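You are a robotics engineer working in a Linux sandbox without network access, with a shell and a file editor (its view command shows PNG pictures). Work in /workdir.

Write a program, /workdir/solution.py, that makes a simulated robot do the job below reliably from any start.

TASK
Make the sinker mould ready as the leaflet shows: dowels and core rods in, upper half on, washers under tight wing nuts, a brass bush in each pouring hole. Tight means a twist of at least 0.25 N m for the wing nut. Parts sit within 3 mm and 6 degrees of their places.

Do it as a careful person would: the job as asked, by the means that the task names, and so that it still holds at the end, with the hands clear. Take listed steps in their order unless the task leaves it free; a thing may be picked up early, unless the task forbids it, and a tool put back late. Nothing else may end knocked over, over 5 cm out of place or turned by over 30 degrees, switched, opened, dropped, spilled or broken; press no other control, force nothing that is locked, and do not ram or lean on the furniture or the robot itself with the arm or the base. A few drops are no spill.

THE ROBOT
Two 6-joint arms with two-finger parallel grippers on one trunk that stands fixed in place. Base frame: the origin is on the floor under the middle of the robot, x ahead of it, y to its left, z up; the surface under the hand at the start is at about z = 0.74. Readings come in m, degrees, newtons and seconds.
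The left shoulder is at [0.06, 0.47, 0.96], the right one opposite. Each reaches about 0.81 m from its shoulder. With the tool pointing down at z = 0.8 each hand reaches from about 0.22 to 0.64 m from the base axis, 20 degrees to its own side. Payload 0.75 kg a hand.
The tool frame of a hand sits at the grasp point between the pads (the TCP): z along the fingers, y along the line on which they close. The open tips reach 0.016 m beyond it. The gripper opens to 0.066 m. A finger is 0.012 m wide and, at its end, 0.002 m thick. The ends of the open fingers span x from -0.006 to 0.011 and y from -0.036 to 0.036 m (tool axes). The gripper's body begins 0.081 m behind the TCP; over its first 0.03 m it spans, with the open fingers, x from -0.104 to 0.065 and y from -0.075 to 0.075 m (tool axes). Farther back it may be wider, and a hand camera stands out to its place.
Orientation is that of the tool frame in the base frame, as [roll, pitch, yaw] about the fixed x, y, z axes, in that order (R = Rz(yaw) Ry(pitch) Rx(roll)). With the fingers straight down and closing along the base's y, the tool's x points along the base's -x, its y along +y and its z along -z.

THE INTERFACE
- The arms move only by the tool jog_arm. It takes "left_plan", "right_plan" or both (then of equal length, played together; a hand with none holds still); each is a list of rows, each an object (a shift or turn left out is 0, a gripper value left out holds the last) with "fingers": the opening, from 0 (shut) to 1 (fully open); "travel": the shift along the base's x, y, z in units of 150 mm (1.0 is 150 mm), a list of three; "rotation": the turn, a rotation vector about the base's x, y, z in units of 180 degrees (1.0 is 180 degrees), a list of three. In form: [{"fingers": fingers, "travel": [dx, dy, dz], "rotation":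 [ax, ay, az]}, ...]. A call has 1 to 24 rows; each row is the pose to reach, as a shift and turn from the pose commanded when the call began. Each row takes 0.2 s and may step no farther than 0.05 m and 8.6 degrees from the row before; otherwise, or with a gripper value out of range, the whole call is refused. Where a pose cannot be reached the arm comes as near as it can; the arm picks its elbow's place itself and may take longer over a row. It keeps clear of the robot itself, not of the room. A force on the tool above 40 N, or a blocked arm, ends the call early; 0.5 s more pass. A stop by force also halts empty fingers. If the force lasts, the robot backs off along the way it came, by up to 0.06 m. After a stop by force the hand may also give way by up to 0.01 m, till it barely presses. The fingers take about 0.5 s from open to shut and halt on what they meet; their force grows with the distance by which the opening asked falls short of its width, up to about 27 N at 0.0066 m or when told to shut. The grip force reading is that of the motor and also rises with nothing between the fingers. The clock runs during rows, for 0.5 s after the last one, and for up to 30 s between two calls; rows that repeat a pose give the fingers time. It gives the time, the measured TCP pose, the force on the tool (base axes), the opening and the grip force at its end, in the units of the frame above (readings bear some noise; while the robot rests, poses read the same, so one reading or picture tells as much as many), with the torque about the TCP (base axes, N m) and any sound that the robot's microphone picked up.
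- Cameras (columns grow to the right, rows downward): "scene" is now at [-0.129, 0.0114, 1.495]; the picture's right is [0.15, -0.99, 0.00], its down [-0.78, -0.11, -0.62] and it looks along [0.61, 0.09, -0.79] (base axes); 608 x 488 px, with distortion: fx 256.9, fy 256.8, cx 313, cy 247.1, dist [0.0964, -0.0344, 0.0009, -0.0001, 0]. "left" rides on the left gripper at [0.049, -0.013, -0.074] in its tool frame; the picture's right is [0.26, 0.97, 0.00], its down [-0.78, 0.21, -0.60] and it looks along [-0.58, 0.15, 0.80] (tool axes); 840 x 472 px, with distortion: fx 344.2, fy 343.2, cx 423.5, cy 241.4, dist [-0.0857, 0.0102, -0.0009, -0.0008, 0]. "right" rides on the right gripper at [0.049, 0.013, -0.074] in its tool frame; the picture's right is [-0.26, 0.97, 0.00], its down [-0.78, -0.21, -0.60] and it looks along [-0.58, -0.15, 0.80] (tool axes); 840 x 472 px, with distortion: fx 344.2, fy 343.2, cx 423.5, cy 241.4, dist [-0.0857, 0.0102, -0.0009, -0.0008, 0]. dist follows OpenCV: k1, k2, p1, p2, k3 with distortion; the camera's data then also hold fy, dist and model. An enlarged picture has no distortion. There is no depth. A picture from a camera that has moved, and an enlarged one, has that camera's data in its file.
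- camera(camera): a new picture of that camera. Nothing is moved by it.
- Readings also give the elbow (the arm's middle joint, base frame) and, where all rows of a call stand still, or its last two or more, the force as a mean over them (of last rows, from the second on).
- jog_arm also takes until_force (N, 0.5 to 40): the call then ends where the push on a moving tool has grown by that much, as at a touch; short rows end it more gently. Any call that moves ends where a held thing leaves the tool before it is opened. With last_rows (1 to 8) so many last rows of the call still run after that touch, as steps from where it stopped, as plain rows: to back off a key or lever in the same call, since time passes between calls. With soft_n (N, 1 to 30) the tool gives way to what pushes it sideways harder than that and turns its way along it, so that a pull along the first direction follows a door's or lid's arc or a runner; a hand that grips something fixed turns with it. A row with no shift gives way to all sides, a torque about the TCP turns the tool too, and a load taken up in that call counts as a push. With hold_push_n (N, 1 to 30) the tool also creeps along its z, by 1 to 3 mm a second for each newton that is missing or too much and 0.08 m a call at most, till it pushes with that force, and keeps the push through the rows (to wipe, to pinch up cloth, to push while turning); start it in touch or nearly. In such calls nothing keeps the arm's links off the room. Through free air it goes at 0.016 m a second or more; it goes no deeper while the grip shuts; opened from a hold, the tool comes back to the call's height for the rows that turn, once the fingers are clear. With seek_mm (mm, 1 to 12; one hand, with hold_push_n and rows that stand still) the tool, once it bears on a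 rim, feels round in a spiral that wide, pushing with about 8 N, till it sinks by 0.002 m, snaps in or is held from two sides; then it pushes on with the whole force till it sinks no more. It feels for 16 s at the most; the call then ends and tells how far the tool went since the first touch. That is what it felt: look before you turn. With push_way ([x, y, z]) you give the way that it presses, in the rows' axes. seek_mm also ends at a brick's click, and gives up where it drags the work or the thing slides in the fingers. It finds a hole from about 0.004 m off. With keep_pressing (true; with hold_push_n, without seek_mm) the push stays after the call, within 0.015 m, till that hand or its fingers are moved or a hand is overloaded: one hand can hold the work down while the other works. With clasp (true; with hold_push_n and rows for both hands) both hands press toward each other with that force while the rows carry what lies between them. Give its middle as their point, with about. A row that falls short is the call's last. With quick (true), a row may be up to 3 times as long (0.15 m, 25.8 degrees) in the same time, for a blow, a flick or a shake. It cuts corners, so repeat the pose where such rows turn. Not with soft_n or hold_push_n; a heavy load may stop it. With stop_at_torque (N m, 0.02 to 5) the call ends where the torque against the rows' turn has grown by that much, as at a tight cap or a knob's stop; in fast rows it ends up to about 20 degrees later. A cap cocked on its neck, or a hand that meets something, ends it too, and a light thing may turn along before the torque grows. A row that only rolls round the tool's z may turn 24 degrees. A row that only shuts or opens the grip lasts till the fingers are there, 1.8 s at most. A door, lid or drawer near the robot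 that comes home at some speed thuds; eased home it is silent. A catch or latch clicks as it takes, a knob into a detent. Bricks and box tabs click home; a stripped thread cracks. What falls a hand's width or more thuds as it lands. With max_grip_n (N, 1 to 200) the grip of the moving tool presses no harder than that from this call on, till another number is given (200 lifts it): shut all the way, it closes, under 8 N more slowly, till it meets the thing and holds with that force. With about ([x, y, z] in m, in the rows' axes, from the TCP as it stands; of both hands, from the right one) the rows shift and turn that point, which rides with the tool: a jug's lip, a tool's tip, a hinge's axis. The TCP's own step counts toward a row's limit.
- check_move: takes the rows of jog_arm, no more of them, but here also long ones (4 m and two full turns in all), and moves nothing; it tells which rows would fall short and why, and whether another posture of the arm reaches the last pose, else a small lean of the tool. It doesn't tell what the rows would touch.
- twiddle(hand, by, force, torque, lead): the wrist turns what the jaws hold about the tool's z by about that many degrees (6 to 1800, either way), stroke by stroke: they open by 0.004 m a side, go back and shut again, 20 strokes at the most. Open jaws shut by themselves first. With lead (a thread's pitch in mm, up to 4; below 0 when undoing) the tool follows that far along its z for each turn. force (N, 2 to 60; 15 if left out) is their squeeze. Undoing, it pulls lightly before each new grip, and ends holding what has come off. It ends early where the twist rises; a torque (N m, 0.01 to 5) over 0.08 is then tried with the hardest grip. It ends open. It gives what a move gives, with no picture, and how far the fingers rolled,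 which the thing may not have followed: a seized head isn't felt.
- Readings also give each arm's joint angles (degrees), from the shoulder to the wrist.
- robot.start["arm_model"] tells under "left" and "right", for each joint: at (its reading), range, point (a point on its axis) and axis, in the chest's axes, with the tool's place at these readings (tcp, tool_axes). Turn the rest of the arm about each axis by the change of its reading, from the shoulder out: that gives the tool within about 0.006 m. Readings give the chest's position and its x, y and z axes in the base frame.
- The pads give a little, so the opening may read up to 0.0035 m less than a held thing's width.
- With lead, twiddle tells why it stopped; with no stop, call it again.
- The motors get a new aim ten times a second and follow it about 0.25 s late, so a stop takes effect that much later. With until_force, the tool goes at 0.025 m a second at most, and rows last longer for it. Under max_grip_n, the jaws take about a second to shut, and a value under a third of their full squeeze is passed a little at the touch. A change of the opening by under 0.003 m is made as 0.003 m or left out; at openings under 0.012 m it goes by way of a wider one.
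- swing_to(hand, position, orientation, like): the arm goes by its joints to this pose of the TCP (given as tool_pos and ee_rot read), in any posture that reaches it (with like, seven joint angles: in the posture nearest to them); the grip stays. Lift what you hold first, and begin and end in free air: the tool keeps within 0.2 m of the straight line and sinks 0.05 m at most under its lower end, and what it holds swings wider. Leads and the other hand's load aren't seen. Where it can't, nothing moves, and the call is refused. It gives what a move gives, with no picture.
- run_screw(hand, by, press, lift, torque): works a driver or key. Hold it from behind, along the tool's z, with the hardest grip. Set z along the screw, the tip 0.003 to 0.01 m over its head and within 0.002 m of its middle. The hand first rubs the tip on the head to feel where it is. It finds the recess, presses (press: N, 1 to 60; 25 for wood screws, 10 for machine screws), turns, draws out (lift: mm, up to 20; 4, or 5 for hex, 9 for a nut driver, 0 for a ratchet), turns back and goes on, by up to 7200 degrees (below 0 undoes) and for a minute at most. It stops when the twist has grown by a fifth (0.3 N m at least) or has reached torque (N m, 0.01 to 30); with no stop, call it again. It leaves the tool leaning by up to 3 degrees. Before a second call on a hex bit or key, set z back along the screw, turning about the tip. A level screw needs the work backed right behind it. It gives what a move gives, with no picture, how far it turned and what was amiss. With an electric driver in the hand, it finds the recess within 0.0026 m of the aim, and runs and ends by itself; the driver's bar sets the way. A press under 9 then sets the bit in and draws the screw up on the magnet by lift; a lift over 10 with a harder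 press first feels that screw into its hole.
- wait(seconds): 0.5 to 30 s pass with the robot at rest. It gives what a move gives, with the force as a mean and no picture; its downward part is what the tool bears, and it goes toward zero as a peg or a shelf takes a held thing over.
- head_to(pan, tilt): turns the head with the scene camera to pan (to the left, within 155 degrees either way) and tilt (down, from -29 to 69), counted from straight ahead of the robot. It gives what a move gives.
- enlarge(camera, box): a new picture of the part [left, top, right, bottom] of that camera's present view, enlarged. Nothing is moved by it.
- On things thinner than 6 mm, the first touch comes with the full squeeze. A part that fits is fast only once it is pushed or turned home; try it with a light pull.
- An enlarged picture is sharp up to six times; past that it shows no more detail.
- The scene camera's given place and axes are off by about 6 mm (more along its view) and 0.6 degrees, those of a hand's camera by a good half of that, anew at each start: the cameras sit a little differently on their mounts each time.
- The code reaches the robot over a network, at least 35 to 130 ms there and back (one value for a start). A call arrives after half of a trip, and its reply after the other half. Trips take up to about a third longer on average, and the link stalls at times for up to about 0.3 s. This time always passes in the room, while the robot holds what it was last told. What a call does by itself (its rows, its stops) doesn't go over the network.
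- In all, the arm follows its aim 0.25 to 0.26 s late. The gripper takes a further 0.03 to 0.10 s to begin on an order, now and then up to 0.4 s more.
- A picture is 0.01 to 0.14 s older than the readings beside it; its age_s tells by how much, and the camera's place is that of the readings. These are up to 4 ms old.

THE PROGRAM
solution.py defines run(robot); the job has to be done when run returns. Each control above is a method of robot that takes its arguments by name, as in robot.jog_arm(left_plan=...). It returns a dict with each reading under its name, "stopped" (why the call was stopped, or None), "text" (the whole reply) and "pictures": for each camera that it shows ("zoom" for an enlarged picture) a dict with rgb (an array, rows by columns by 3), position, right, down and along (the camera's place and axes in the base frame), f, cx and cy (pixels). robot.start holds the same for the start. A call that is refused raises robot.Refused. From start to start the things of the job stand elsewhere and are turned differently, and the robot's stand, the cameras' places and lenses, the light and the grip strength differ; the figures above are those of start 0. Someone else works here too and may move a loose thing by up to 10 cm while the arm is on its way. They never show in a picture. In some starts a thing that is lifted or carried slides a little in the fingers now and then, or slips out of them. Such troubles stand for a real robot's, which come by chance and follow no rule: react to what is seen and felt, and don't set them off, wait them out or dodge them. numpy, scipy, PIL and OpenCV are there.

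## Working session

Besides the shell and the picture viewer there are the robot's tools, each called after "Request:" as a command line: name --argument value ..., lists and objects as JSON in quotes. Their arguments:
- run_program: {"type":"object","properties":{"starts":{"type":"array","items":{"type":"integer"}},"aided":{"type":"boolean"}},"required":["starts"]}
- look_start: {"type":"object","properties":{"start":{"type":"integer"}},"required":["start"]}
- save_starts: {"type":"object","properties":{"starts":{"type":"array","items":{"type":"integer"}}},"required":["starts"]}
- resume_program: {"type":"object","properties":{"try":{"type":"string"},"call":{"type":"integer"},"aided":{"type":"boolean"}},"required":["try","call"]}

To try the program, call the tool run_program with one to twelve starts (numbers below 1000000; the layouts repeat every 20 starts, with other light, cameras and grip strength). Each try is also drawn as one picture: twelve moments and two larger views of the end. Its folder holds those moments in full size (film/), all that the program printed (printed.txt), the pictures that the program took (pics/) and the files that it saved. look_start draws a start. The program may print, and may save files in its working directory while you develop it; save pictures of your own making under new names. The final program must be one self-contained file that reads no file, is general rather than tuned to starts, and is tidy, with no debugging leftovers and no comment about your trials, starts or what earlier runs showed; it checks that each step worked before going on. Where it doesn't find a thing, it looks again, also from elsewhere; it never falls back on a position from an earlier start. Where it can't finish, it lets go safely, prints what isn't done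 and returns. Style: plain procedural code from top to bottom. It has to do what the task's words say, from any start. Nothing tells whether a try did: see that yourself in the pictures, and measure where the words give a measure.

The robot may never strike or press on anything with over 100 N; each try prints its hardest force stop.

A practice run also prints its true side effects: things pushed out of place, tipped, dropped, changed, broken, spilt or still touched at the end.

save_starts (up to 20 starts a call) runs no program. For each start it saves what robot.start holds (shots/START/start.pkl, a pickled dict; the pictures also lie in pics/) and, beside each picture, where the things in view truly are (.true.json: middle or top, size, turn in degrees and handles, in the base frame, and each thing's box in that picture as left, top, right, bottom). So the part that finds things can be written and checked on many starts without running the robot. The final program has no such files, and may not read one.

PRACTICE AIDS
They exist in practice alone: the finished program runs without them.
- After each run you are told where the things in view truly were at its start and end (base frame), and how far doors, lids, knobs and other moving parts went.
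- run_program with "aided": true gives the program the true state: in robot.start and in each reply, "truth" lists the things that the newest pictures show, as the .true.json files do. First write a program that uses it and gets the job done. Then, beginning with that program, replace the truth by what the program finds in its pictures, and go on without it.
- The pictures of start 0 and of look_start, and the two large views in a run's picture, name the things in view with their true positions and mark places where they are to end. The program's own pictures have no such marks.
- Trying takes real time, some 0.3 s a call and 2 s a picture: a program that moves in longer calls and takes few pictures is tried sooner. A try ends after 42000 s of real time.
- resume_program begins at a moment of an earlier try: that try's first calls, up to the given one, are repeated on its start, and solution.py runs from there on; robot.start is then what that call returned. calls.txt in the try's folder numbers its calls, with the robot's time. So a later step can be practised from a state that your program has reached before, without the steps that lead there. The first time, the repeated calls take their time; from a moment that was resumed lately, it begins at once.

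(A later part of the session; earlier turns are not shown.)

```bash
cd /workdir && python3 - <<'E'
import glob,cv2,numpy as np
fs=sorted(glob.glob('runs/051_start336/pics/*.png'),key=lambda f:int(f.split('/')[-1].split('_')[0]))
print(len(fs),[f.split('/')[-1] for f in fs[-12:]])
ims=[]
for f in fs[-12:]:
    im=cv2.resize(cv2.imread(f),(420,236),interpolation=cv2.INTER_AREA); cv2.putText(im,f.split('/')[-1],(4,18),0,.5,(0,255,255),1); ims.append(im)
cv2.imwrite('m336.png',np.vstack([np.hstack(ims[i:i+3]) for i in range(0,12,3)]))
E
```

```text
260 ['1293_zoom.png', '1295_zoom.png', '1300_zoom.png', '1313_zoom.png', '1316_zoom.png', '1318_zoom.png', '1327_zoom.png', '1329_zoom.png', '1334_zoom.png', '1345_zoom.png', '1347_zoom.png', '1349_zoom.png']
```

View /workdir/m336.png

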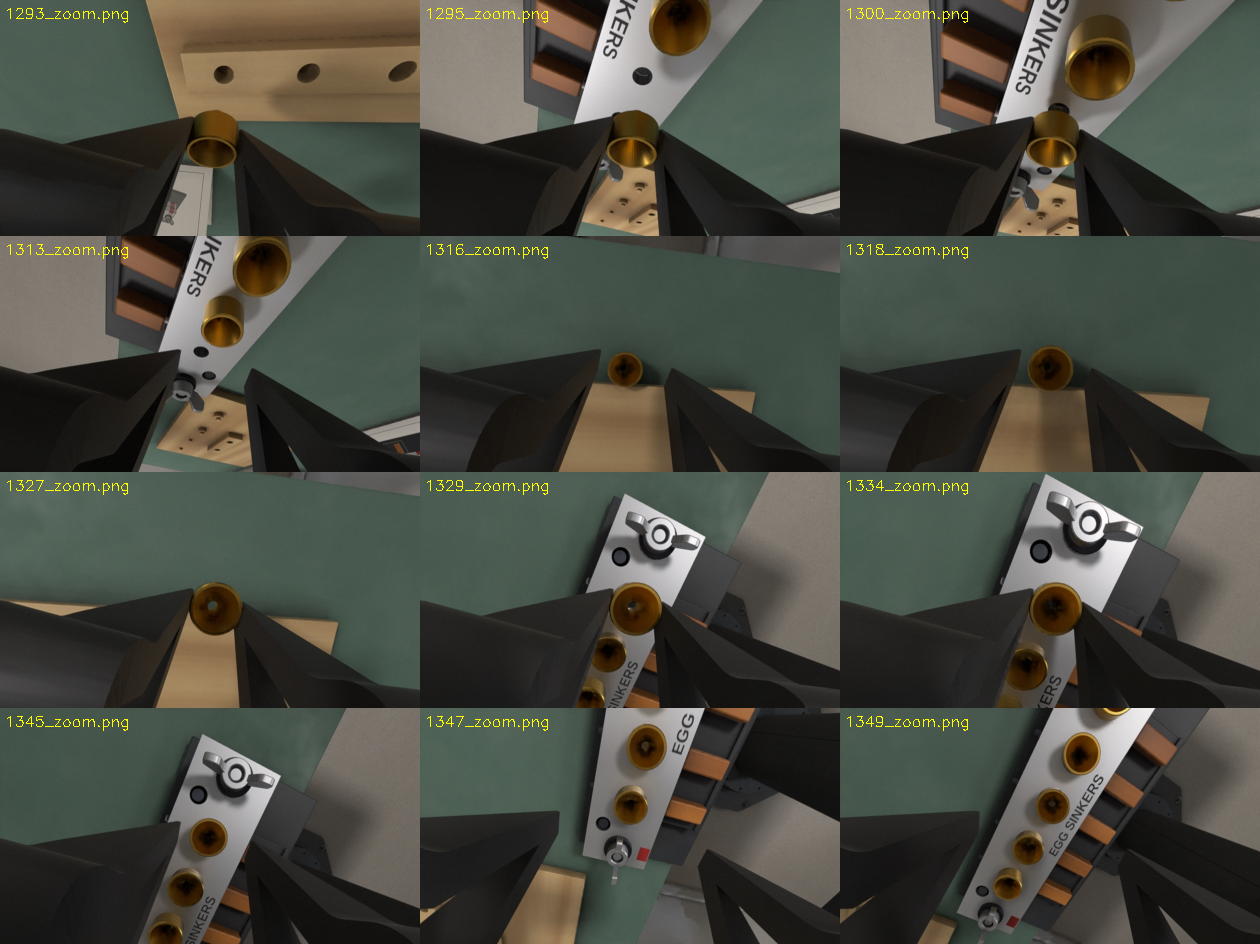

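```bash
cd /workdir && grep -n -i -E "edge|overhang|bench" solution.py | cut -c1-220 | head -60; echo; sed -n 2320,2470p solution.py
```

```text
3:Everything on the bench is a wire model that is laid on the edges in the pictures. One Kalman filter holds
112:    """A convex solid between two polygons; trust weighs its lower, side and upper edges."""
119:    edges = []
121:        edges += [(lo[i], lo2[i], normals[i], normals[-2], True, trust[0]),
125:    return dict(edges=edges, corners=corners, normals=normals, offsets=(normals * anchors).sum(1), colour=colour,
148:    return dict(edges=[(a, b, normal, normal, True, trust) for a, b in ends])
152:    """The pieces' solids, and their edges as points about step millimetres apart."""
155:        for a, b, n1, n2, sharp, trust in piece["edges"]:
169:# The mould base has its origin under the middle of its plate, x along the row of cavities and the ledge at -y.
390:# ---------------------------------------------------------------- edges in pictures
407:    view = Record(camera=camera, read=camera_pose(picture), f=picture["f"], edges=None, colours=None, screens=[],
464:    """The edge points of a form that a view shows: their trust, places, pixels and normals in the picture."""
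481:def nearest_edges(view, pixels, normals, blur):
482:    """For each pixel, how far along its normal the picture has an edge within about blur, and how surely (0 to 1)."""
497:def edge_maps(view, blur):
498:    """For eight directions of the normal, how near each pixel of the halved picture is to such an edge."""
499:    if view.edges is None:
505:        view.edges = {0: (s / (s + 0.015)).astype(np.float16)}
507:    if level not in view.edges:
508:        halves = (view.edges[0][..., k:k + 4].astype(np.float32) for k in (0, 4))
509:        view.edges[level] = np.dstack([cv2.GaussianBlur(half, (0, 0), 2 ** (level / 2 - 1)).astype(np.float16) for half in halves])
510:    return view.edges[level]
513:def edge_score(maps, pixels, normals, trust):
520:    """The nudge, drawn from the covariance spread, that lays an outline best on the picture's edges."""
531:        score = edge_score(edge_maps(view, max(1.5, 0.25 * width * scale)), moved, normals, trust)
542:    Gives the nudge, what the edges tell of it as an information matrix and vector, the share of the outline
543:    that lies on edges and the outline's weight; or None where too little of the form is in sight.
558:        offset, sure = nearest_edges(view, pixels, normals, blur)
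570:    """A thing's pose on the bench; one that is held is kept in the axes of its tool."""
608:    """Allows for a thing having moved by some millimetres and degrees; what is heavy stays flat on the bench."""
682:    """What a wire model's own faults and a blurred outline leave open, however many edges agree."""
706:    """The nudge of the anchor by which all that is well known falls on the edges of a badly aimed view."""
761:# Hues as the logarithms of red and blue over green, counted from the bench's own green.
762:COLOURS = ("bench", "wood", "dim", "grey", "dark", "orange", "brass", "gaudy", "taken")
763:BENCH, WOOD, DIM, GREY, DARK, ORANGE, BRASS, GAUDY, TAKEN = range(len(COLOURS))
764:HUES = {"bench": [(0, 0)], "wood": [(0.38, -0.18), (0.43, -0.28)], "grey": [(0.13, 0.07), (0.22, 0.11)],
897:    """The share of a form's outline within a mask that lies on edges; what is hidden of it counts a little against it."""
900:    return own @ nearest_edges(view, pixels, normals, 1.2)[1] / (0.7 * own.sum() + 0.3 * outline(view, form, T, [])[0].sum())
906:    Where the edges leave that open, the colour decides for a part far away, and for a nut, which is as grey as the
907:    mould under it, the edges that nothing else explains. The upper half has to fit well, since much of its outline
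926:    """The height of the bench, a board or a step of the mould under a point, which may depend on that height."""
943:    """A small part shows its distance badly; one that is seen sunk into the bench or a board is taken to rest on it."""
1054:    """The pixels where the colour of a kind stands out most from bench and boards, at about its size."""
1078:    """The share of bench and board in the picture just round a form."""
1126:def guesses_by_edges(job, view, mask, thing):
1127:    """The poses within some centimetres of a part's believed place that lay its outline best on the edges in a mask."""
1128:    edge_maps(view, 1)
1129:    maps = edge_maps(Record(edges={0: view.edges[0] * cv2.pyrDown(mask)[..., None] ** 4}), 4)
1137:            scores = edge_score(maps, pixels + np.tensordot(shifts, moves, (1, 2)), normals, trust)
1142:def fits_by_edges(job, view, thing):
1143:    """The fits of a part that explain edges which nothing else does.
1146:    seen edge-on is left out, since any straight edge passes for one.
1149:    for T in guesses_by_edges(job, view, mask, thing):
1169:        fits += fits_by_edges(job, view, thing)
1199:    """Joins enlarged pictures of the scene camera into one sharp view of the whole bench."""
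1224:# The upper front edge of the robot's own plinth, as x and z.
1239:def front_edge(job, view):
1240:    """How far ahead the bench begins."""
1243:    green = sample(colours_of(job, view), project(view, np.dstack([rows, 0 * rows[..., 0] + TABLE]))[0].round()) == BENCH
1248:    """Maps the height of whatever large stands on the bench and is no part of the job, taken to be as deep as high."""


# ---------------------------------------------------------------- drawing the base

HARDEST_PULL = 28


def compliance(hand, q):
    T, points, axes = chain(hand, q)
    J = np.cross(axes, T[:3, 3] - points).T
    return J / STIFFNESS @ J.T


def draw_along(job, stroke, goal):
    """Eases the weight of the gripped base and leads the finger tips to a goal, pulling as hard as it takes."""
    hand, arm = stroke.hand, job.arms[stroke.hand]
    first, in_vain = tool_of(job, hand), 0
    pull, easing = 4 * unit(goal - apply(first, TIP)[:2]), -3 if abs(first[2, 1]) > 0.1 else 3
    for _ in range(len(stroke.states) + 8):
        T = tool_of(job, hand)
        step = goal - apply(T, TIP)[:2]
        if np.linalg.norm(step) < 6 * MM or arm.opening < 0.045 or in_vain > 2:
            break
        step *= min(1, 0.012 / np.linalg.norm(step))
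        wanted = pose(np.r_[apply(T, TIP)[:2] + step, apply(first, TIP)[2]]) @ spin(2, yaw_of(T @ inverse(first)))
        q = solve(job, hand, wanted @ pose(R=first[:3, :3]) @ pose(-TIP))
        aim = q + yielding(hand, q, 0, np.r_[pull, easing]) + np.sign(q - arm.q) * FRICTION_LAG * [1, 1, 1, 0, 0, 0]
        send(job, hand, [(aim + arm.aim) / 2, aim, aim])
        moved = (apply(tool_of(job, hand), TIP) - apply(T, TIP))[:2]
        pull = pull + 0.8 * np.linalg.solve(compliance(hand, q)[:2, :2], step - moved)
        in_vain += np.linalg.norm(pull) > HARDEST_PULL and np.linalg.norm(moved) < 2 * MM
        pull *= min(1, HARDEST_PULL / np.linalg.norm(pull))


def drag(job, stroke):
    """Takes the base by one end, draws it along a stroke and finds it again; a stroke that fails is not tried again."""
    hand, arm, base = stroke.hand, job.arms[stroke.hand], job.base
    travel(job, hand, lifted(job, hand, base.T @ stroke.grip, 0.06), FULL_OPENING)
    check_loose(job, hand, base)
    glide(job, hand, lifted(job, hand, base.T @ stroke.grip, 0.025))
    glide(job, hand, base.T @ stroke.grip, 6 * MM)
    set_jaws(job, hand, 0)
    held, before = inverse(tool_of(job, hand)) @ base.T, state_of(base.T)
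    start, goal = (on_base(state, stroke.end * DRAG_X, BLOCK_Y * MM) for state in (before, stroke.states[-1]))
    try:
        draw_along(job, stroke, goal)
    except Trouble as trouble:
        print(trouble)
    for _ in range(2):
        send(job, hand, [arm.q + yielding(hand, arm.q, 0)] * 2)
    believe(job, base, base_poses(state_of(tool_of(job, hand) @ held)), doubt(0.01, 0.01))
    for board in known(job, *BOARDS):
        shake(job, board, 1, 0.3)
    set_jaws(job, hand, FULL_OPENING)
    lift(job, hand, 0.07)
    if not follow_up(job, look(job, hand, base), base, (7, 3.5), (14, 7)):
        raise Trouble("the base is not where it was drawn")
    if np.linalg.norm(on_base(state_of(base.T), stroke.end * DRAG_X, BLOCK_Y * MM) - start) < 0.3 * np.linalg.norm(goal - start):
        job.vain.append((before, stroke.end, unit(goal - start)))


# ---------------------------------------------------------------- knowing where everything is

GOOD_AGREEMENT = 0.75


def new_job(robot):
    job = Record(robot=robot, arms={}, things=[], front=0.22, clutter=np.full(MAP_SIZE, TABLE, np.float32),
                 dice=np.random.default_rng(0), strokes=0, vain=[], drawn_to=np.zeros(3))
    for kind in FITTINGS[:3] + tuple(kind for kind, count in PARTS.items() for _ in range(count)):
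        first = FIRST_THING + 6 * len(job.things)
        job.things.append(Record(kind=kind, slot=slice(first, first + 6), T=None, hand=None, seat=None, stud=None,
                                 tries=0, misses=0))
    job.base = job.things[0]
    for hand in HANDS:
        read = read_pose(robot.start, hand)
        job.arms[hand] = Record(read=read, mount=inverse(read) @ camera_pose(robot.start["pictures"][hand]),
                                aim=joints_for(hand, read)[0], held=None, load=0, asked=FULL_OPENING, astray=True, parked=False)
    forget(job)
    note_readings(job, robot.start)
    return job


def forget(job):
    """Goes back to what is known without any picture, but for the rough places of the large things."""
    job.error, job.P = np.zeros(FIRST_THING), np.zeros((job.things[-1].slot.stop,) * 2)
    job.green, job.hints, job.mistakes, job.calibrated = {}, [], [], False
    job.P[SCENE, SCENE] = doubt(6, 0.55)
    for hand in HANDS:
        job.P[ZEROS[hand], ZEROS[hand]] = np.diag(np.array([0.8, 0.4, 0.4, 2.6, 2.6, 2.6]) * DEG) ** 2
        job.P[STAND[hand], STAND[hand]] = doubt(np.array([9, 3, 2]), np.array([0.3, 0.4, 0.05]))
        job.P[LOCAL[hand], LOCAL[hand]] = LOCAL_DOUBT
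        job.P[MOUNT[hand], MOUNT[hand]] = doubt(np.array([3, 3.2, 4.5]), 0.3)
    for thing in job.things:
        thing.sure = thing.surveyed = False
        if thing.T is not None and thing.kind in LARGE:
            shake(job, thing, 5, 1)
        else:
            thing.T = None
    carry_along(job)


def survey(job):
    """With the hands out of the way, checks each thing's place in the scene camera's view and looks for the missing."""
    for hand in HANDS:
        park(job, hand)
    job.scene = None
    view = job.scene = scene_view(job)
    for thing in known(job, *LARGE):
        if not follow_up(job, view, thing, (1, 0.4), (5, 2.5)):
            lose(job, thing)
    for thing in loose(job):
        found = thing.stud is None and sight(job, view, thing)
        if found and not found.good:
            lose(job, thing)
    job.front = front_edge(job, view)
    discover(job, view)
    chart_clutter(job, view)
    for thing in known(job):
        thing.surveyed = True


def study_fingers(job, views):
    """Learns where a hand's camera sits from its dark fingers, which stand out best in the brightest of its views."""
    brightest = {name: np.max([getattr(view, name) for view in views], 0) for name in ("smooth", "level")}
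    view = Record(**{**vars(views[-1]), **brightest})
    for finger in fingers_of(job, view.camera):
        sight(job, view, finger)


def study_all(job, views):
    """Learns from a hand's first views, trying other orders of them if they don't come to agree."""
    def memory():
        return job.error.copy(), job.P.copy(), [thing.T for thing in job.things]

    def recall(error, P, places):
        job.error, job.P = error.copy(), P.copy()
        for thing, T in zip(job.things, places):
            thing.T = T

    before, outcomes = memory(), []
    order = sorted(views, key=lambda view: -sum(weight ** 0.5 for _, weight in large_in(job, view)))
    for first in range(len(views)):
        recall(*before)
        fits = [found for view in order[first:] + order[:first] for found in study(job, view, rough=True)]
        large_in(job, views[-1])
        outcomes.append((sum(found.weight * found.support for found in fits) / sum([found.weight for found in fits], 1), memory()))
        if outcomes[-1][0] > GOOD_AGREEMENT:
            break
    recall(*max(outcomes, key=lambda outcome: outcome[0])[1])
```

```bash
cd /workdir && grep -n "job.front" solution.py; sed -n 169,200p solution.py | cut -c1-200; n=$(grep -n "def plan_drags" solution.py | cut -d: -f1); sed -n "$((n-75)),$((n+45))p" solution.py
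```

```text
1072:        if job.front - 0.005 < x < 0.74 and abs(y) < 0.68 and all(np.linalg.norm(pixel - other) > (3.5 if kind == "rod" else 2) * size for other in pixels):
1255:    covered, heights = points[..., 0] > job.front + 0.01, np.full(points.shape[:2], TABLE, np.float32)
1261:    job.clutter[MAP_POINTS[..., 0] < job.front] = TABLE - 2 * MM
1432:    spots = spots[np.argsort(far.max(0) + dice.uniform(0, 0.25, len(spots)) + (far.min(0) > 0.6) + (spots[:, 0] < job.front + 0.04))]
1520:    costs += 100 * (passed[-1, ..., 0].min(-1) < job.front + 0.02) + job.dice.uniform(0, thing.tries, len(costs))
1580:    cost += (np.maximum(job.front - plate_outline(states)[..., 0].min(-1), 0) / 0.015) ** 2
1627:    nearest = min(job.front - MOST_OVERHANG, plate_outline(start)[:, 0].min() - MM)
2434:    job.front = front_edge(job, view)
2531:    for x, way in ((job.front + 0.08, 1), (job.front + 0.22, -1)):
# The mould base has its origin under the middle of its plate, x along the row of cavities and the ledge at -y.
BLOCK_Y, PLATE_TOP, BLOCK_TOP, UPPER_TOP, STUD_TOP = 18, 9.7, 32, 48, 60
STUD_X, DOWEL_X, DOWEL_Y = (-106, 106), (-89, 89), 15
CAVITY_X = (-68, -34, 0, 34, 68)
BOARD_TOP = 12


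def base_pieces():
    y, z = BLOCK_Y, BLOCK_TOP
    pieces = [box(-130, 130, -55, 55, 0, PLATE_TOP, (0.05, 0.3, 0.5), "dark"),
              box(-84, 84, -45, y - 26, PLATE_TOP, 25, (0.1, 0.3, 0.3), "dark"),
              box(-120, 120, y - 26, y + 26, PLATE_TOP, z, (0.3, 1, 1), "grey"),
              box(-84, 84, -45, -41.5, 25, 28, (0, 0.3, 0.3))]
    for i, x in enumerate(CAVITY_X):
        pieces.append(mark(oval(x, y, z, 6.5 + 0.74 * i, 9.7 + 1.1 * i), trust=0.7))
        pieces += [mark([(x + s, y + t * 16, z), (x + s, y + t * 25, z)], trust=0.5, closed=False)
                   for s in (-2.15, 2.15) for t in (-1, 1)]
    pieces += [round_bar(x, y, z, STUD_TOP - 0.5, 3.9, trust=(0.3, 0.7, 0.3)) for x in STUD_X]
    pieces += [mark(oval(x, y + DOWEL_Y, z, 5.1)) for x in DOWEL_X]
    pieces += [mark([(x, y - 26, 11), (x, y - 26, z - 1)], -EY, closed=False) for x in (-112, -100)]
    return pieces


def upper_pieces(y, z):
    """The upper half with its middle at y and z."""
    holes = [(x, y, 5.2) for x in CAVITY_X] + [(x, y, 4.7) for x in STUD_X] + [(x, y + DOWEL_Y, 5.3) for x in DOWEL_X]
    return [box(-120, 120, y - 26, y + 26, z - 8, z + 8, (0.3, 1, 1)),
            box(-120, 120, y - 26, y + 26, z + 7, z + 8, (0, 0, 0), "grey"),
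            box(-112, -100, y - 25.9, y - 17, z + 7, z + 8.05, (0, 0, 1), "red"),
            *[mark(oval(*middle, z + 8, r)) for *middle, r in holes]]


# A corner of the base may stand out so far over the bench's edge before a foot goes over it.
MOST_OVERHANG = 20 * MM


def state_of(T):
    """The base's x, y and yaw."""
    return np.r_[T[:2, 3], yaw_of(T)]


def base_poses(states):
    T = spin(2, states[..., 2])
    T[..., :2, 3], T[..., 2, 3] = states[..., :2], TABLE
    return T


def on_base(states, x, y):
    """Where a point of the base (metres) lies in some states."""
    c, s = np.cos(states[..., 2]), np.sin(states[..., 2])
    return np.stack([states[..., 0] + c * x - s * y, states[..., 1] + s * x + c * y], -1)


def shortfall(hand, states, seat, axis=None):
    """How far an upright hand falls short of a seat; if it may lean along one axis of the base only, counted along that."""
    to = on_base(states, *seat[:2, 3]) - SHOULDER[hand][:2]
    if axis is None:
        return np.maximum(np.linalg.norm(to, axis=-1) - EASY_REACH, 0)
    to = np.abs(on_base(states * [0, 0, -1], to[..., 0], to[..., 1]))
    room = EASY_REACH ** 2 - to[..., 1 - axis] ** 2
    return np.maximum(to[..., axis] - np.sign(room) * np.sqrt(np.abs(room)), 0)


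def awkwardness(job, states):
    """How hard the mould is to work on: above all, a hand has to stand upright over each stud."""
    cost = sum((np.minimum(*(shortfall(hand, states, seat) for hand in HANDS)) / 0.01) ** 2 for seat in SEATS["nut"])
    cost += (np.maximum(job.front - plate_outline(states)[..., 0].min(-1), 0) / 0.015) ** 2
    for kind, axis, most in (("dowel", None, 4), ("rod", 1, 4), ("upper", 0, 24), ("bush", None, 4)):
        hand = HANDS[int(sum(thing.T[1, 3] for thing in loose(job, kind)) < 0)]
        cost += sum(np.minimum((shortfall(hand, states, seat, axis) / 0.1) ** 2, 1) * most for seat in SEATS[kind]) / 2
    return cost


def drag_grips(end):
    """Tool poses in the base's axes with the fingers on the sides of its block, at one of its ends."""
    return np.array([pose([end * DRAG_X, BLOCK_Y * MM, (17 + abs(roll) / 6) * MM]) @ spin(0, roll * DEG)
                     @ spin(1, lean * DEG) @ spin(2, flip) @ DOWN @ pose(-TIP)
                     for roll in (0, -11, 11) for lean in range(-40, 41, 10) for flip in (0, np.pi)])


def plate_outline(states):
    x, y = np.linspace(-0.13, 0.13, 14), np.linspace(-0.055, 0.055, 7)
    return on_base(states[..., None, :], np.r_[x, x, 0 * y - 0.13, 0 * y + 0.13], np.r_[0 * x - 0.055, 0 * x + 0.055, y, y])


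def free_distance(heights):
    return cv2.distanceTransform((heights < TABLE + MM).astype(np.uint8), cv2.DIST_L2, 3).ravel() * CELL


def pulled(state, end, shifts):
    """The states that the base passes through when one end is led along each of some shifts, in centimetre steps."""
    held, yaw, trace = on_base(state, end * DRAG_X, BLOCK_Y * MM), np.full(len(shifts), state[2]), []
    for step in range(1, 17):
        yaw = yaw + end * (np.cos(yaw) * shifts[:, 1] - np.sin(yaw) * shifts[:, 0]) / TRAIL
        trace.append(np.c_[on_base(np.c_[held + step * shifts, yaw], -end * DRAG_X, -BLOCK_Y * MM), yaw])
    return np.array(trace)


def stroke_costs(job, state, end, grip, ways):
    """What each centimetre costs that an end is led along some ways: the fingers slip on a lengthwise or a rolled pull."""
    cost = 0.02 + 0.15 * (ways @ spin(2, state[2])[:2, 0]) ** 4 + 0.6 * (abs(grip[1, 2]) > 0.1)
    for there, same, way in job.vain:
        if same == end and np.linalg.norm((there - state) / [0.02, 0.02, 0.15]) < 1:
            cost += 3 * (ways @ way > 0.7)
    return cost


def plan_drags(job):
    """The strokes that bring the base, drawn like a trailer by one end or the other, to a better place."""
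    fixed = free_distance(relief(job, known(job, *BOARDS)))
    movable, room = free_distance(relief(job, loose(job))), room_of(job)
    start = state_of(job.base.T)
    least = min(7 * MM, fixed[cells_of(plate_outline(start))].min())
    nearest = min(job.front - MOST_OVERHANG, plate_outline(start)[:, 0].min() - MM)
    ways = spin(2, np.arange(24) * np.pi / 12)[:, :2, 0]
    grips = {end: drag_grips(end) for end in (-1, 1)}
    beam, best = [(0, start, [])], (awkwardness(job, start), [])
    for depth in range(8):
        ahead = []
        for (spent, state, strokes), end, hand in product(beam, grips, HANDS):
            tools = base_poses(state) @ grips[end]
            effort = strain(job, hand, tools) + 60 * np.abs(tools[:, 2, 1])
            effort += 0 if depth else crowding(room, tools, FULL_OPENING - PLAYS[-1])
            if effort.min() == np.inf:
                continue
            grip, trace = grips[end][effort.argmin()], pulled(state, end, 0.01 * ways)
            rim = plate_outline(trace)
            barred = (fixed[cells_of(rim)].min(-1) < least) | (rim[..., 0].min(-1) < nearest)
            barred |= strain(job, hand, base_poses(trace.reshape(-1, 3)) @ grip).reshape(barred.shape) == np.inf
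            cost = stroke_costs(job, state, end, grip, ways) + 0.4 * (movable[cells_of(rim)].min(-1) < least)
            cost = np.cumsum(np.where(barred, np.inf, cost), 0) + spent + 0.8 + 0.15 * effort.min()
            ahead += [(cost[step, i], trace[step, i], strokes, hand, end, grip, trace[:step + 1, i])
                      for step, i in np.argwhere(cost < np.inf) if step]
        if not ahead:
            break
        states = np.array([way[1] for way in ahead])
        worth = np.array([way[0] for way in ahead]) + awkwardness(job, states)
        order = np.argsort(worth)
        order = order[np.sort(np.unique(np.round(states[order] / [0.02, 0.02, 0.12]), axis=0, return_index=True)[1])]
        beam = [(spent, state, strokes + [Record(hand=hand, end=end, grip=grip, states=trace)])
                for spent, state, strokes, hand, end, grip, trace in (ahead[i] for i in order[:60])]
        best = min(best, (worth[order[0]], beam[0][2]), key=lambda way: way[0])
    return best[1]


def swept_cells(strokes):
    """A map of where the base passes."""
    cells = np.zeros(MAP_SIZE, np.uint8)
    for stroke in strokes:
        for rim in plate_outline(stroke.states):
            paint(cells, (rim - MAP_CORNER)[:, ::-1] / CELL, 1)
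    return cells
```

```bash
cd /workdir && cat > dev/seats051.py <<'E'
import numpy as np
# true end places of run 051 in mm: base x,y,yaw; then kind x y z
D={
332:("345 -10 89","r 340 -9 772,r 338 -77 772,r 340 -43 772,r 342 59 772,r 341 25 772,b 328 -42 791,b 327 -77 791,b 328 -9 791,b 329 25 791,b 330 60 791,u 328 -8 780,d 310 -98 772,d 314 80 772,w 330 97 790,w 325 -115 790"),
333:("356 -6 -91","r 360 -74 772,r 360 -6 772,r 363 62 772,r 361 28 772,r 360 -40 772,b 375 -40 791,b 374 -73 791,b 376 63 791,b 375 -5 791,b 375 29 791,u 375 -5 780,d 388 -95 772,w 376 99 790,w 373 -112 790,n 373 -112 803"),
334:("392 -16 64","r 373 -44 772,r 358 -75 772,r 417 47 772,r 403 16 772,r 388 -14 772,b 391 22 791,b 362 -39 791,b 377 -8 791,b 407 53 791,b 346 -70 791,u 377 -9 780,d 324 -82 772,d 402 78 772,w 422 87 790,w 329 -104 790"),
335:("317 47 96","r 319 -21 772,r 305 114 772,r 308 80 772,r 314 47 772,r 315 12 772,b 302 11 791,b 306 -23 791,b 299 45 791,b 295 78 791,b 292 113 791,u 299 45 780,d 293 -45 772,w 310 -61 790,n 288 150 803,n 310 -61 803"),
336:("387 12 -90","r 390 -56 772,r 391 -22 772,r 391 46 772,r 392 12 772,r 391 79 772,b 405 45 791,b 404 -57 791,b 404 11 791,b 405 79 791,b 404 -23 791,u 405 12 780,d 421 100 772,d 419 -78 772,w 406 117 790,w 403 -94 790"),
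337:("311 27 85","r 311 95 772,r 299 -41 772,r 303 -7 772,r 306 27 772,r 309 61 772,b 288 -40 791,b 299 96 791,b 290 -5 791,b 293 28 791,b 296 62 791,u 293 28 780,d 270 -59 772,d 286 118 772,w 302 134 790,w 283 -78 790"),
338:("334 -7 -109","r 316 -72 772,r 339 -9 772,r 361 56 772,r 351 24 772,r 328 -41 772,b 341 -45 791,b 374 52 791,b 363 19 791,b 352 -12 791,b 329 -76 791,u 352 -12 780,d 395 66 772,d 336 -102 772,w 387 87 790,w 316 -112 790"),
339:("314 -11 81","r 299 -78 772,r 304 -44 772,r 309 -11 772,r 321 56 772,r 315 23 772,b 307 58 791,b 290 -43 791,b 301 24 791,b 296 -10 791,b 285 -77 791,u 296 -9 780,d 267 -94 772,d 296 81 772,w 279 -113 790,w 314 96 790"),
341:("383 23 91","r 379 23 772,r 379 -11 772,r 376 91 772,r 376 57 772,r 379 -45 772,b 364 92 791,b 364 58 791,b 366 -11 791,b 366 23 791,b 367 -45 791,u 365 24 780,d 352 -66 772,w 363 129 790,w 367 -83 790,n 362 129 803"),
343:("390 53 -94","r 393 19 772,r 398 87 772,r 399 121 772,r 394 53 772,r 390 -15 772,b 413 119 791,b 408 52 791,b 411 86 791,b 405 18 791,b 402 -16 791,u 407 52 780,d 416 -38 772,w 416 157 790,w 400 -54 790,n 400 -54 803"),
351:("366 -2 -100","r 359 -70 772,r 382 64 772,r 377 30 772,r 370 -3 772,r 366 -37 772,b 395 61 791,b 378 -40 791,b 389 28 791,b 371 -73 791,b 384 -6 791,u 383 -6 780,d 383 -96 772,d 414 80 772,w 401 99 790,w 365 -110 790"),
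358:("325 -8 -101","r 322 -43 772,r 336 24 772,r 330 -10 772,r 344 57 772,r 316 -76 772,b 329 -79 791,b 343 -12 791,b 350 21 791,b 336 -46 791,b 357 54 791,u 343 -12 780,d 340 -102 772,d 375 72 772,w 321 -116 790,w 364 92 790"),
}
C=(-68,-34,0,34,68)
S=dict(r=[(x,4.2,772) for x in C],b=[(x,18,791) for x in C],u=[(0,18,780)],d=[(x,33,772) for x in(-89,89)],w=[(x,18,790) for x in(-106,106)],n=[(x,18,803) for x in(-106,106)])
for s,(b,ps) in D.items():
    x,y,a=map(float,b.split()); c,n=np.cos(np.radians(a)),np.sin(np.radians(a)); worst={}; used=set()
    for p in ps.split(','):
        k,*v=p.split(); v=np.array(v,float); l=np.array([c*(v[0]-x)+n*(v[1]-y),-n*(v[0]-x)+c*(v[1]-y),v[2]])
        e=np.linalg.norm(np.array(S[k])-l,axis=1); used.add((k,e.argmin())); worst[k]=max(worst.get(k,0),e.min())
    print(s,len(used),'distinct seats; worst mm',{k:round(float(v),1) for k,v in worst.items()})
E
python3 dev/seats051.py; echo; grep -n "note_seat(" solution.py | cut -c1-160; echo; grep -n -E "open\(|pickle|truth|imwrite|np\.save|np\.load|\bimport\b" solution.py; grep -n -i -E "#.*\b(run [0-9]|start [0-9]|trial|debug|todo|layout)" solution.py; python3 -m py_compile solution.py && echo compiles; cmp solution.py runs/051_start336/solution.py && cmp solution.py runs/050_start320/solution.py && echo "same file as runs 050 and 051"
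```

```text
332 15 distinct seats; worst mm {'r': 1.9, 'b': 2.5, 'u': 2.0, 'd': 0.6, 'w': 1.3}
333 15 distinct seats; worst mm {'r': 1.6, 'b': 1.8, 'u': 1.7, 'd': 0.8, 'w': 0.9, 'n': 0.9}
334 15 distinct seats; worst mm {'r': 1.0, 'b': 1.4, 'u': 1.5, 'd': 0.8, 'w': 0.7}
335 15 distinct seats; worst mm {'r': 1.6, 'b': 1.1, 'u': 0.2, 'd': 0.5, 'w': 0.7, 'n': 0.7}
336 15 distinct seats; worst mm {'r': 1.2, 'b': 1.4, 'u': 0.0, 'd': 1.4, 'w': 2.0}
337 15 distinct seats; worst mm {'r': 2.0, 'b': 1.2, 'u': 0.6, 'd': 0.6, 'w': 1.3}
338 15 distinct seats; worst mm {'r': 2.0, 'b': 1.3, 'u': 1.3, 'd': 0.9, 'w': 1.5}
339 15 distinct seats; worst mm {'r': 1.1, 'b': 1.8, 'u': 0.8, 'd': 1.3, 'w': 1.3}
341 15 distinct seats; worst mm {'r': 2.2, 'b': 1.4, 'u': 1.3, 'd': 0.7, 'w': 0.4, 'n': 1.2}
343 15 distinct seats; worst mm {'r': 1.5, 'b': 1.2, 'u': 1.0, 'd': 0.7, 'w': 0.8, 'n': 0.6}
351 15 distinct seats; worst mm {'r': 1.9, 'b': 1.4, 'u': 1.1, 'd': 0.6, 'w': 1.2}
358 15 distinct seats; worst mm {'r': 2.1, 'b': 1.9, 'u': 0.7, 'd': 1.2, 'w': 1.5}

2110:def note_seat(job, thing, seats):
2315:            if note_seat(job, nut, [nut.stud]):
2577:        if not note_seat(job, thing, seats):
2642:        if kind != "nut" and any(note_seat(job, thing, free_seats(job, kind)) for thing in loose(job, kind)):
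2682:            if note_seat(job, thing, [seat]):

8:from itertools import product
10:import cv2
11:import numpy as np
12:from scipy.spatial.transform import Rotation
compiles
same file as runs 050 and 051
```

```bash
cd /workdir && sed -n 2108,2124p solution.py; echo ...; sed -n 2556,2585p solution.py
```

```text
def note_seat(job, thing, seats):
    """Enters a part as seated if it is seen in one of some seats, and tells so."""
    local = inverse(job.base.T) @ thing.T
    leeway = np.array(dict(dowel=(2.5, 2.5, 4), rod=(1.5, 2.5, 4), nut=(2.5, 2.5, 3.5)).get(thing.kind, 2.5)) * MM
    for seat in seats if thing.sure else ():
        askew = np.linalg.norm(gap(local, seat)[3:]) if thing.kind == "upper" else angle_between(local[:3, 2], seat[:3, 2])
        if np.linalg.norm(gap(local, seat)[:3] / leeway) < 1 and askew < (1 if thing.kind == "upper" else 5) * DEG:
            thing.seat = local
            job.base.kind = "mould" if thing.kind == "upper" else job.base.kind
            carry_along(job)
    return thing.seat is not None


def sticks(job, upper):
    """Whether the upper half is over its seat, but higher at one end."""
...

def move_part(job, things, seats, barred=0):
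    """Takes one of some parts a step toward one of the seats, or to a parking place; tells whether any has a grip."""
    kind = things[0].kind
    route = plan_route(job, kind, [job.base.T @ seat for seat in seats], barred)
    move = min((best_move(job, thing, route) for thing in things), key=lambda move: move.cost - 20 * lies_on_mould(job, move.thing))
    if move.cost == np.inf:
        return False
    thing, hand = move.thing, pick_up(job, move, route)
    index, turned = best_place(job, hand, route)
    if index >= len(seats):
        set_down(job, hand, route, index, turned)
    elif kind == "nut":
        start_nut(job, hand, seats[index])
    else:
        insert(job, hand, seats[index] @ turned)
        believe_on_base(job, thing, seats[index] @ turned, SEAT_PLAY[kind])
        let_go(job, hand)
        for _ in range(3):
            if kind == "upper" and sticks(job, thing):
                press_down(job, thing)
        if not note_seat(job, thing, seats):
            raise Trouble(f"the {kind} does not sit right")
    return True


def make_room(job, things):
    """Helps with parts that can't be taken to a free seat: frees another seat, or takes a neighbour or a part aside."""
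    def distance(other):
        return min(np.linalg.norm((other.T - thing.T)[:2, 3]) for thing in things) - FORMS[other.kind].radius
```

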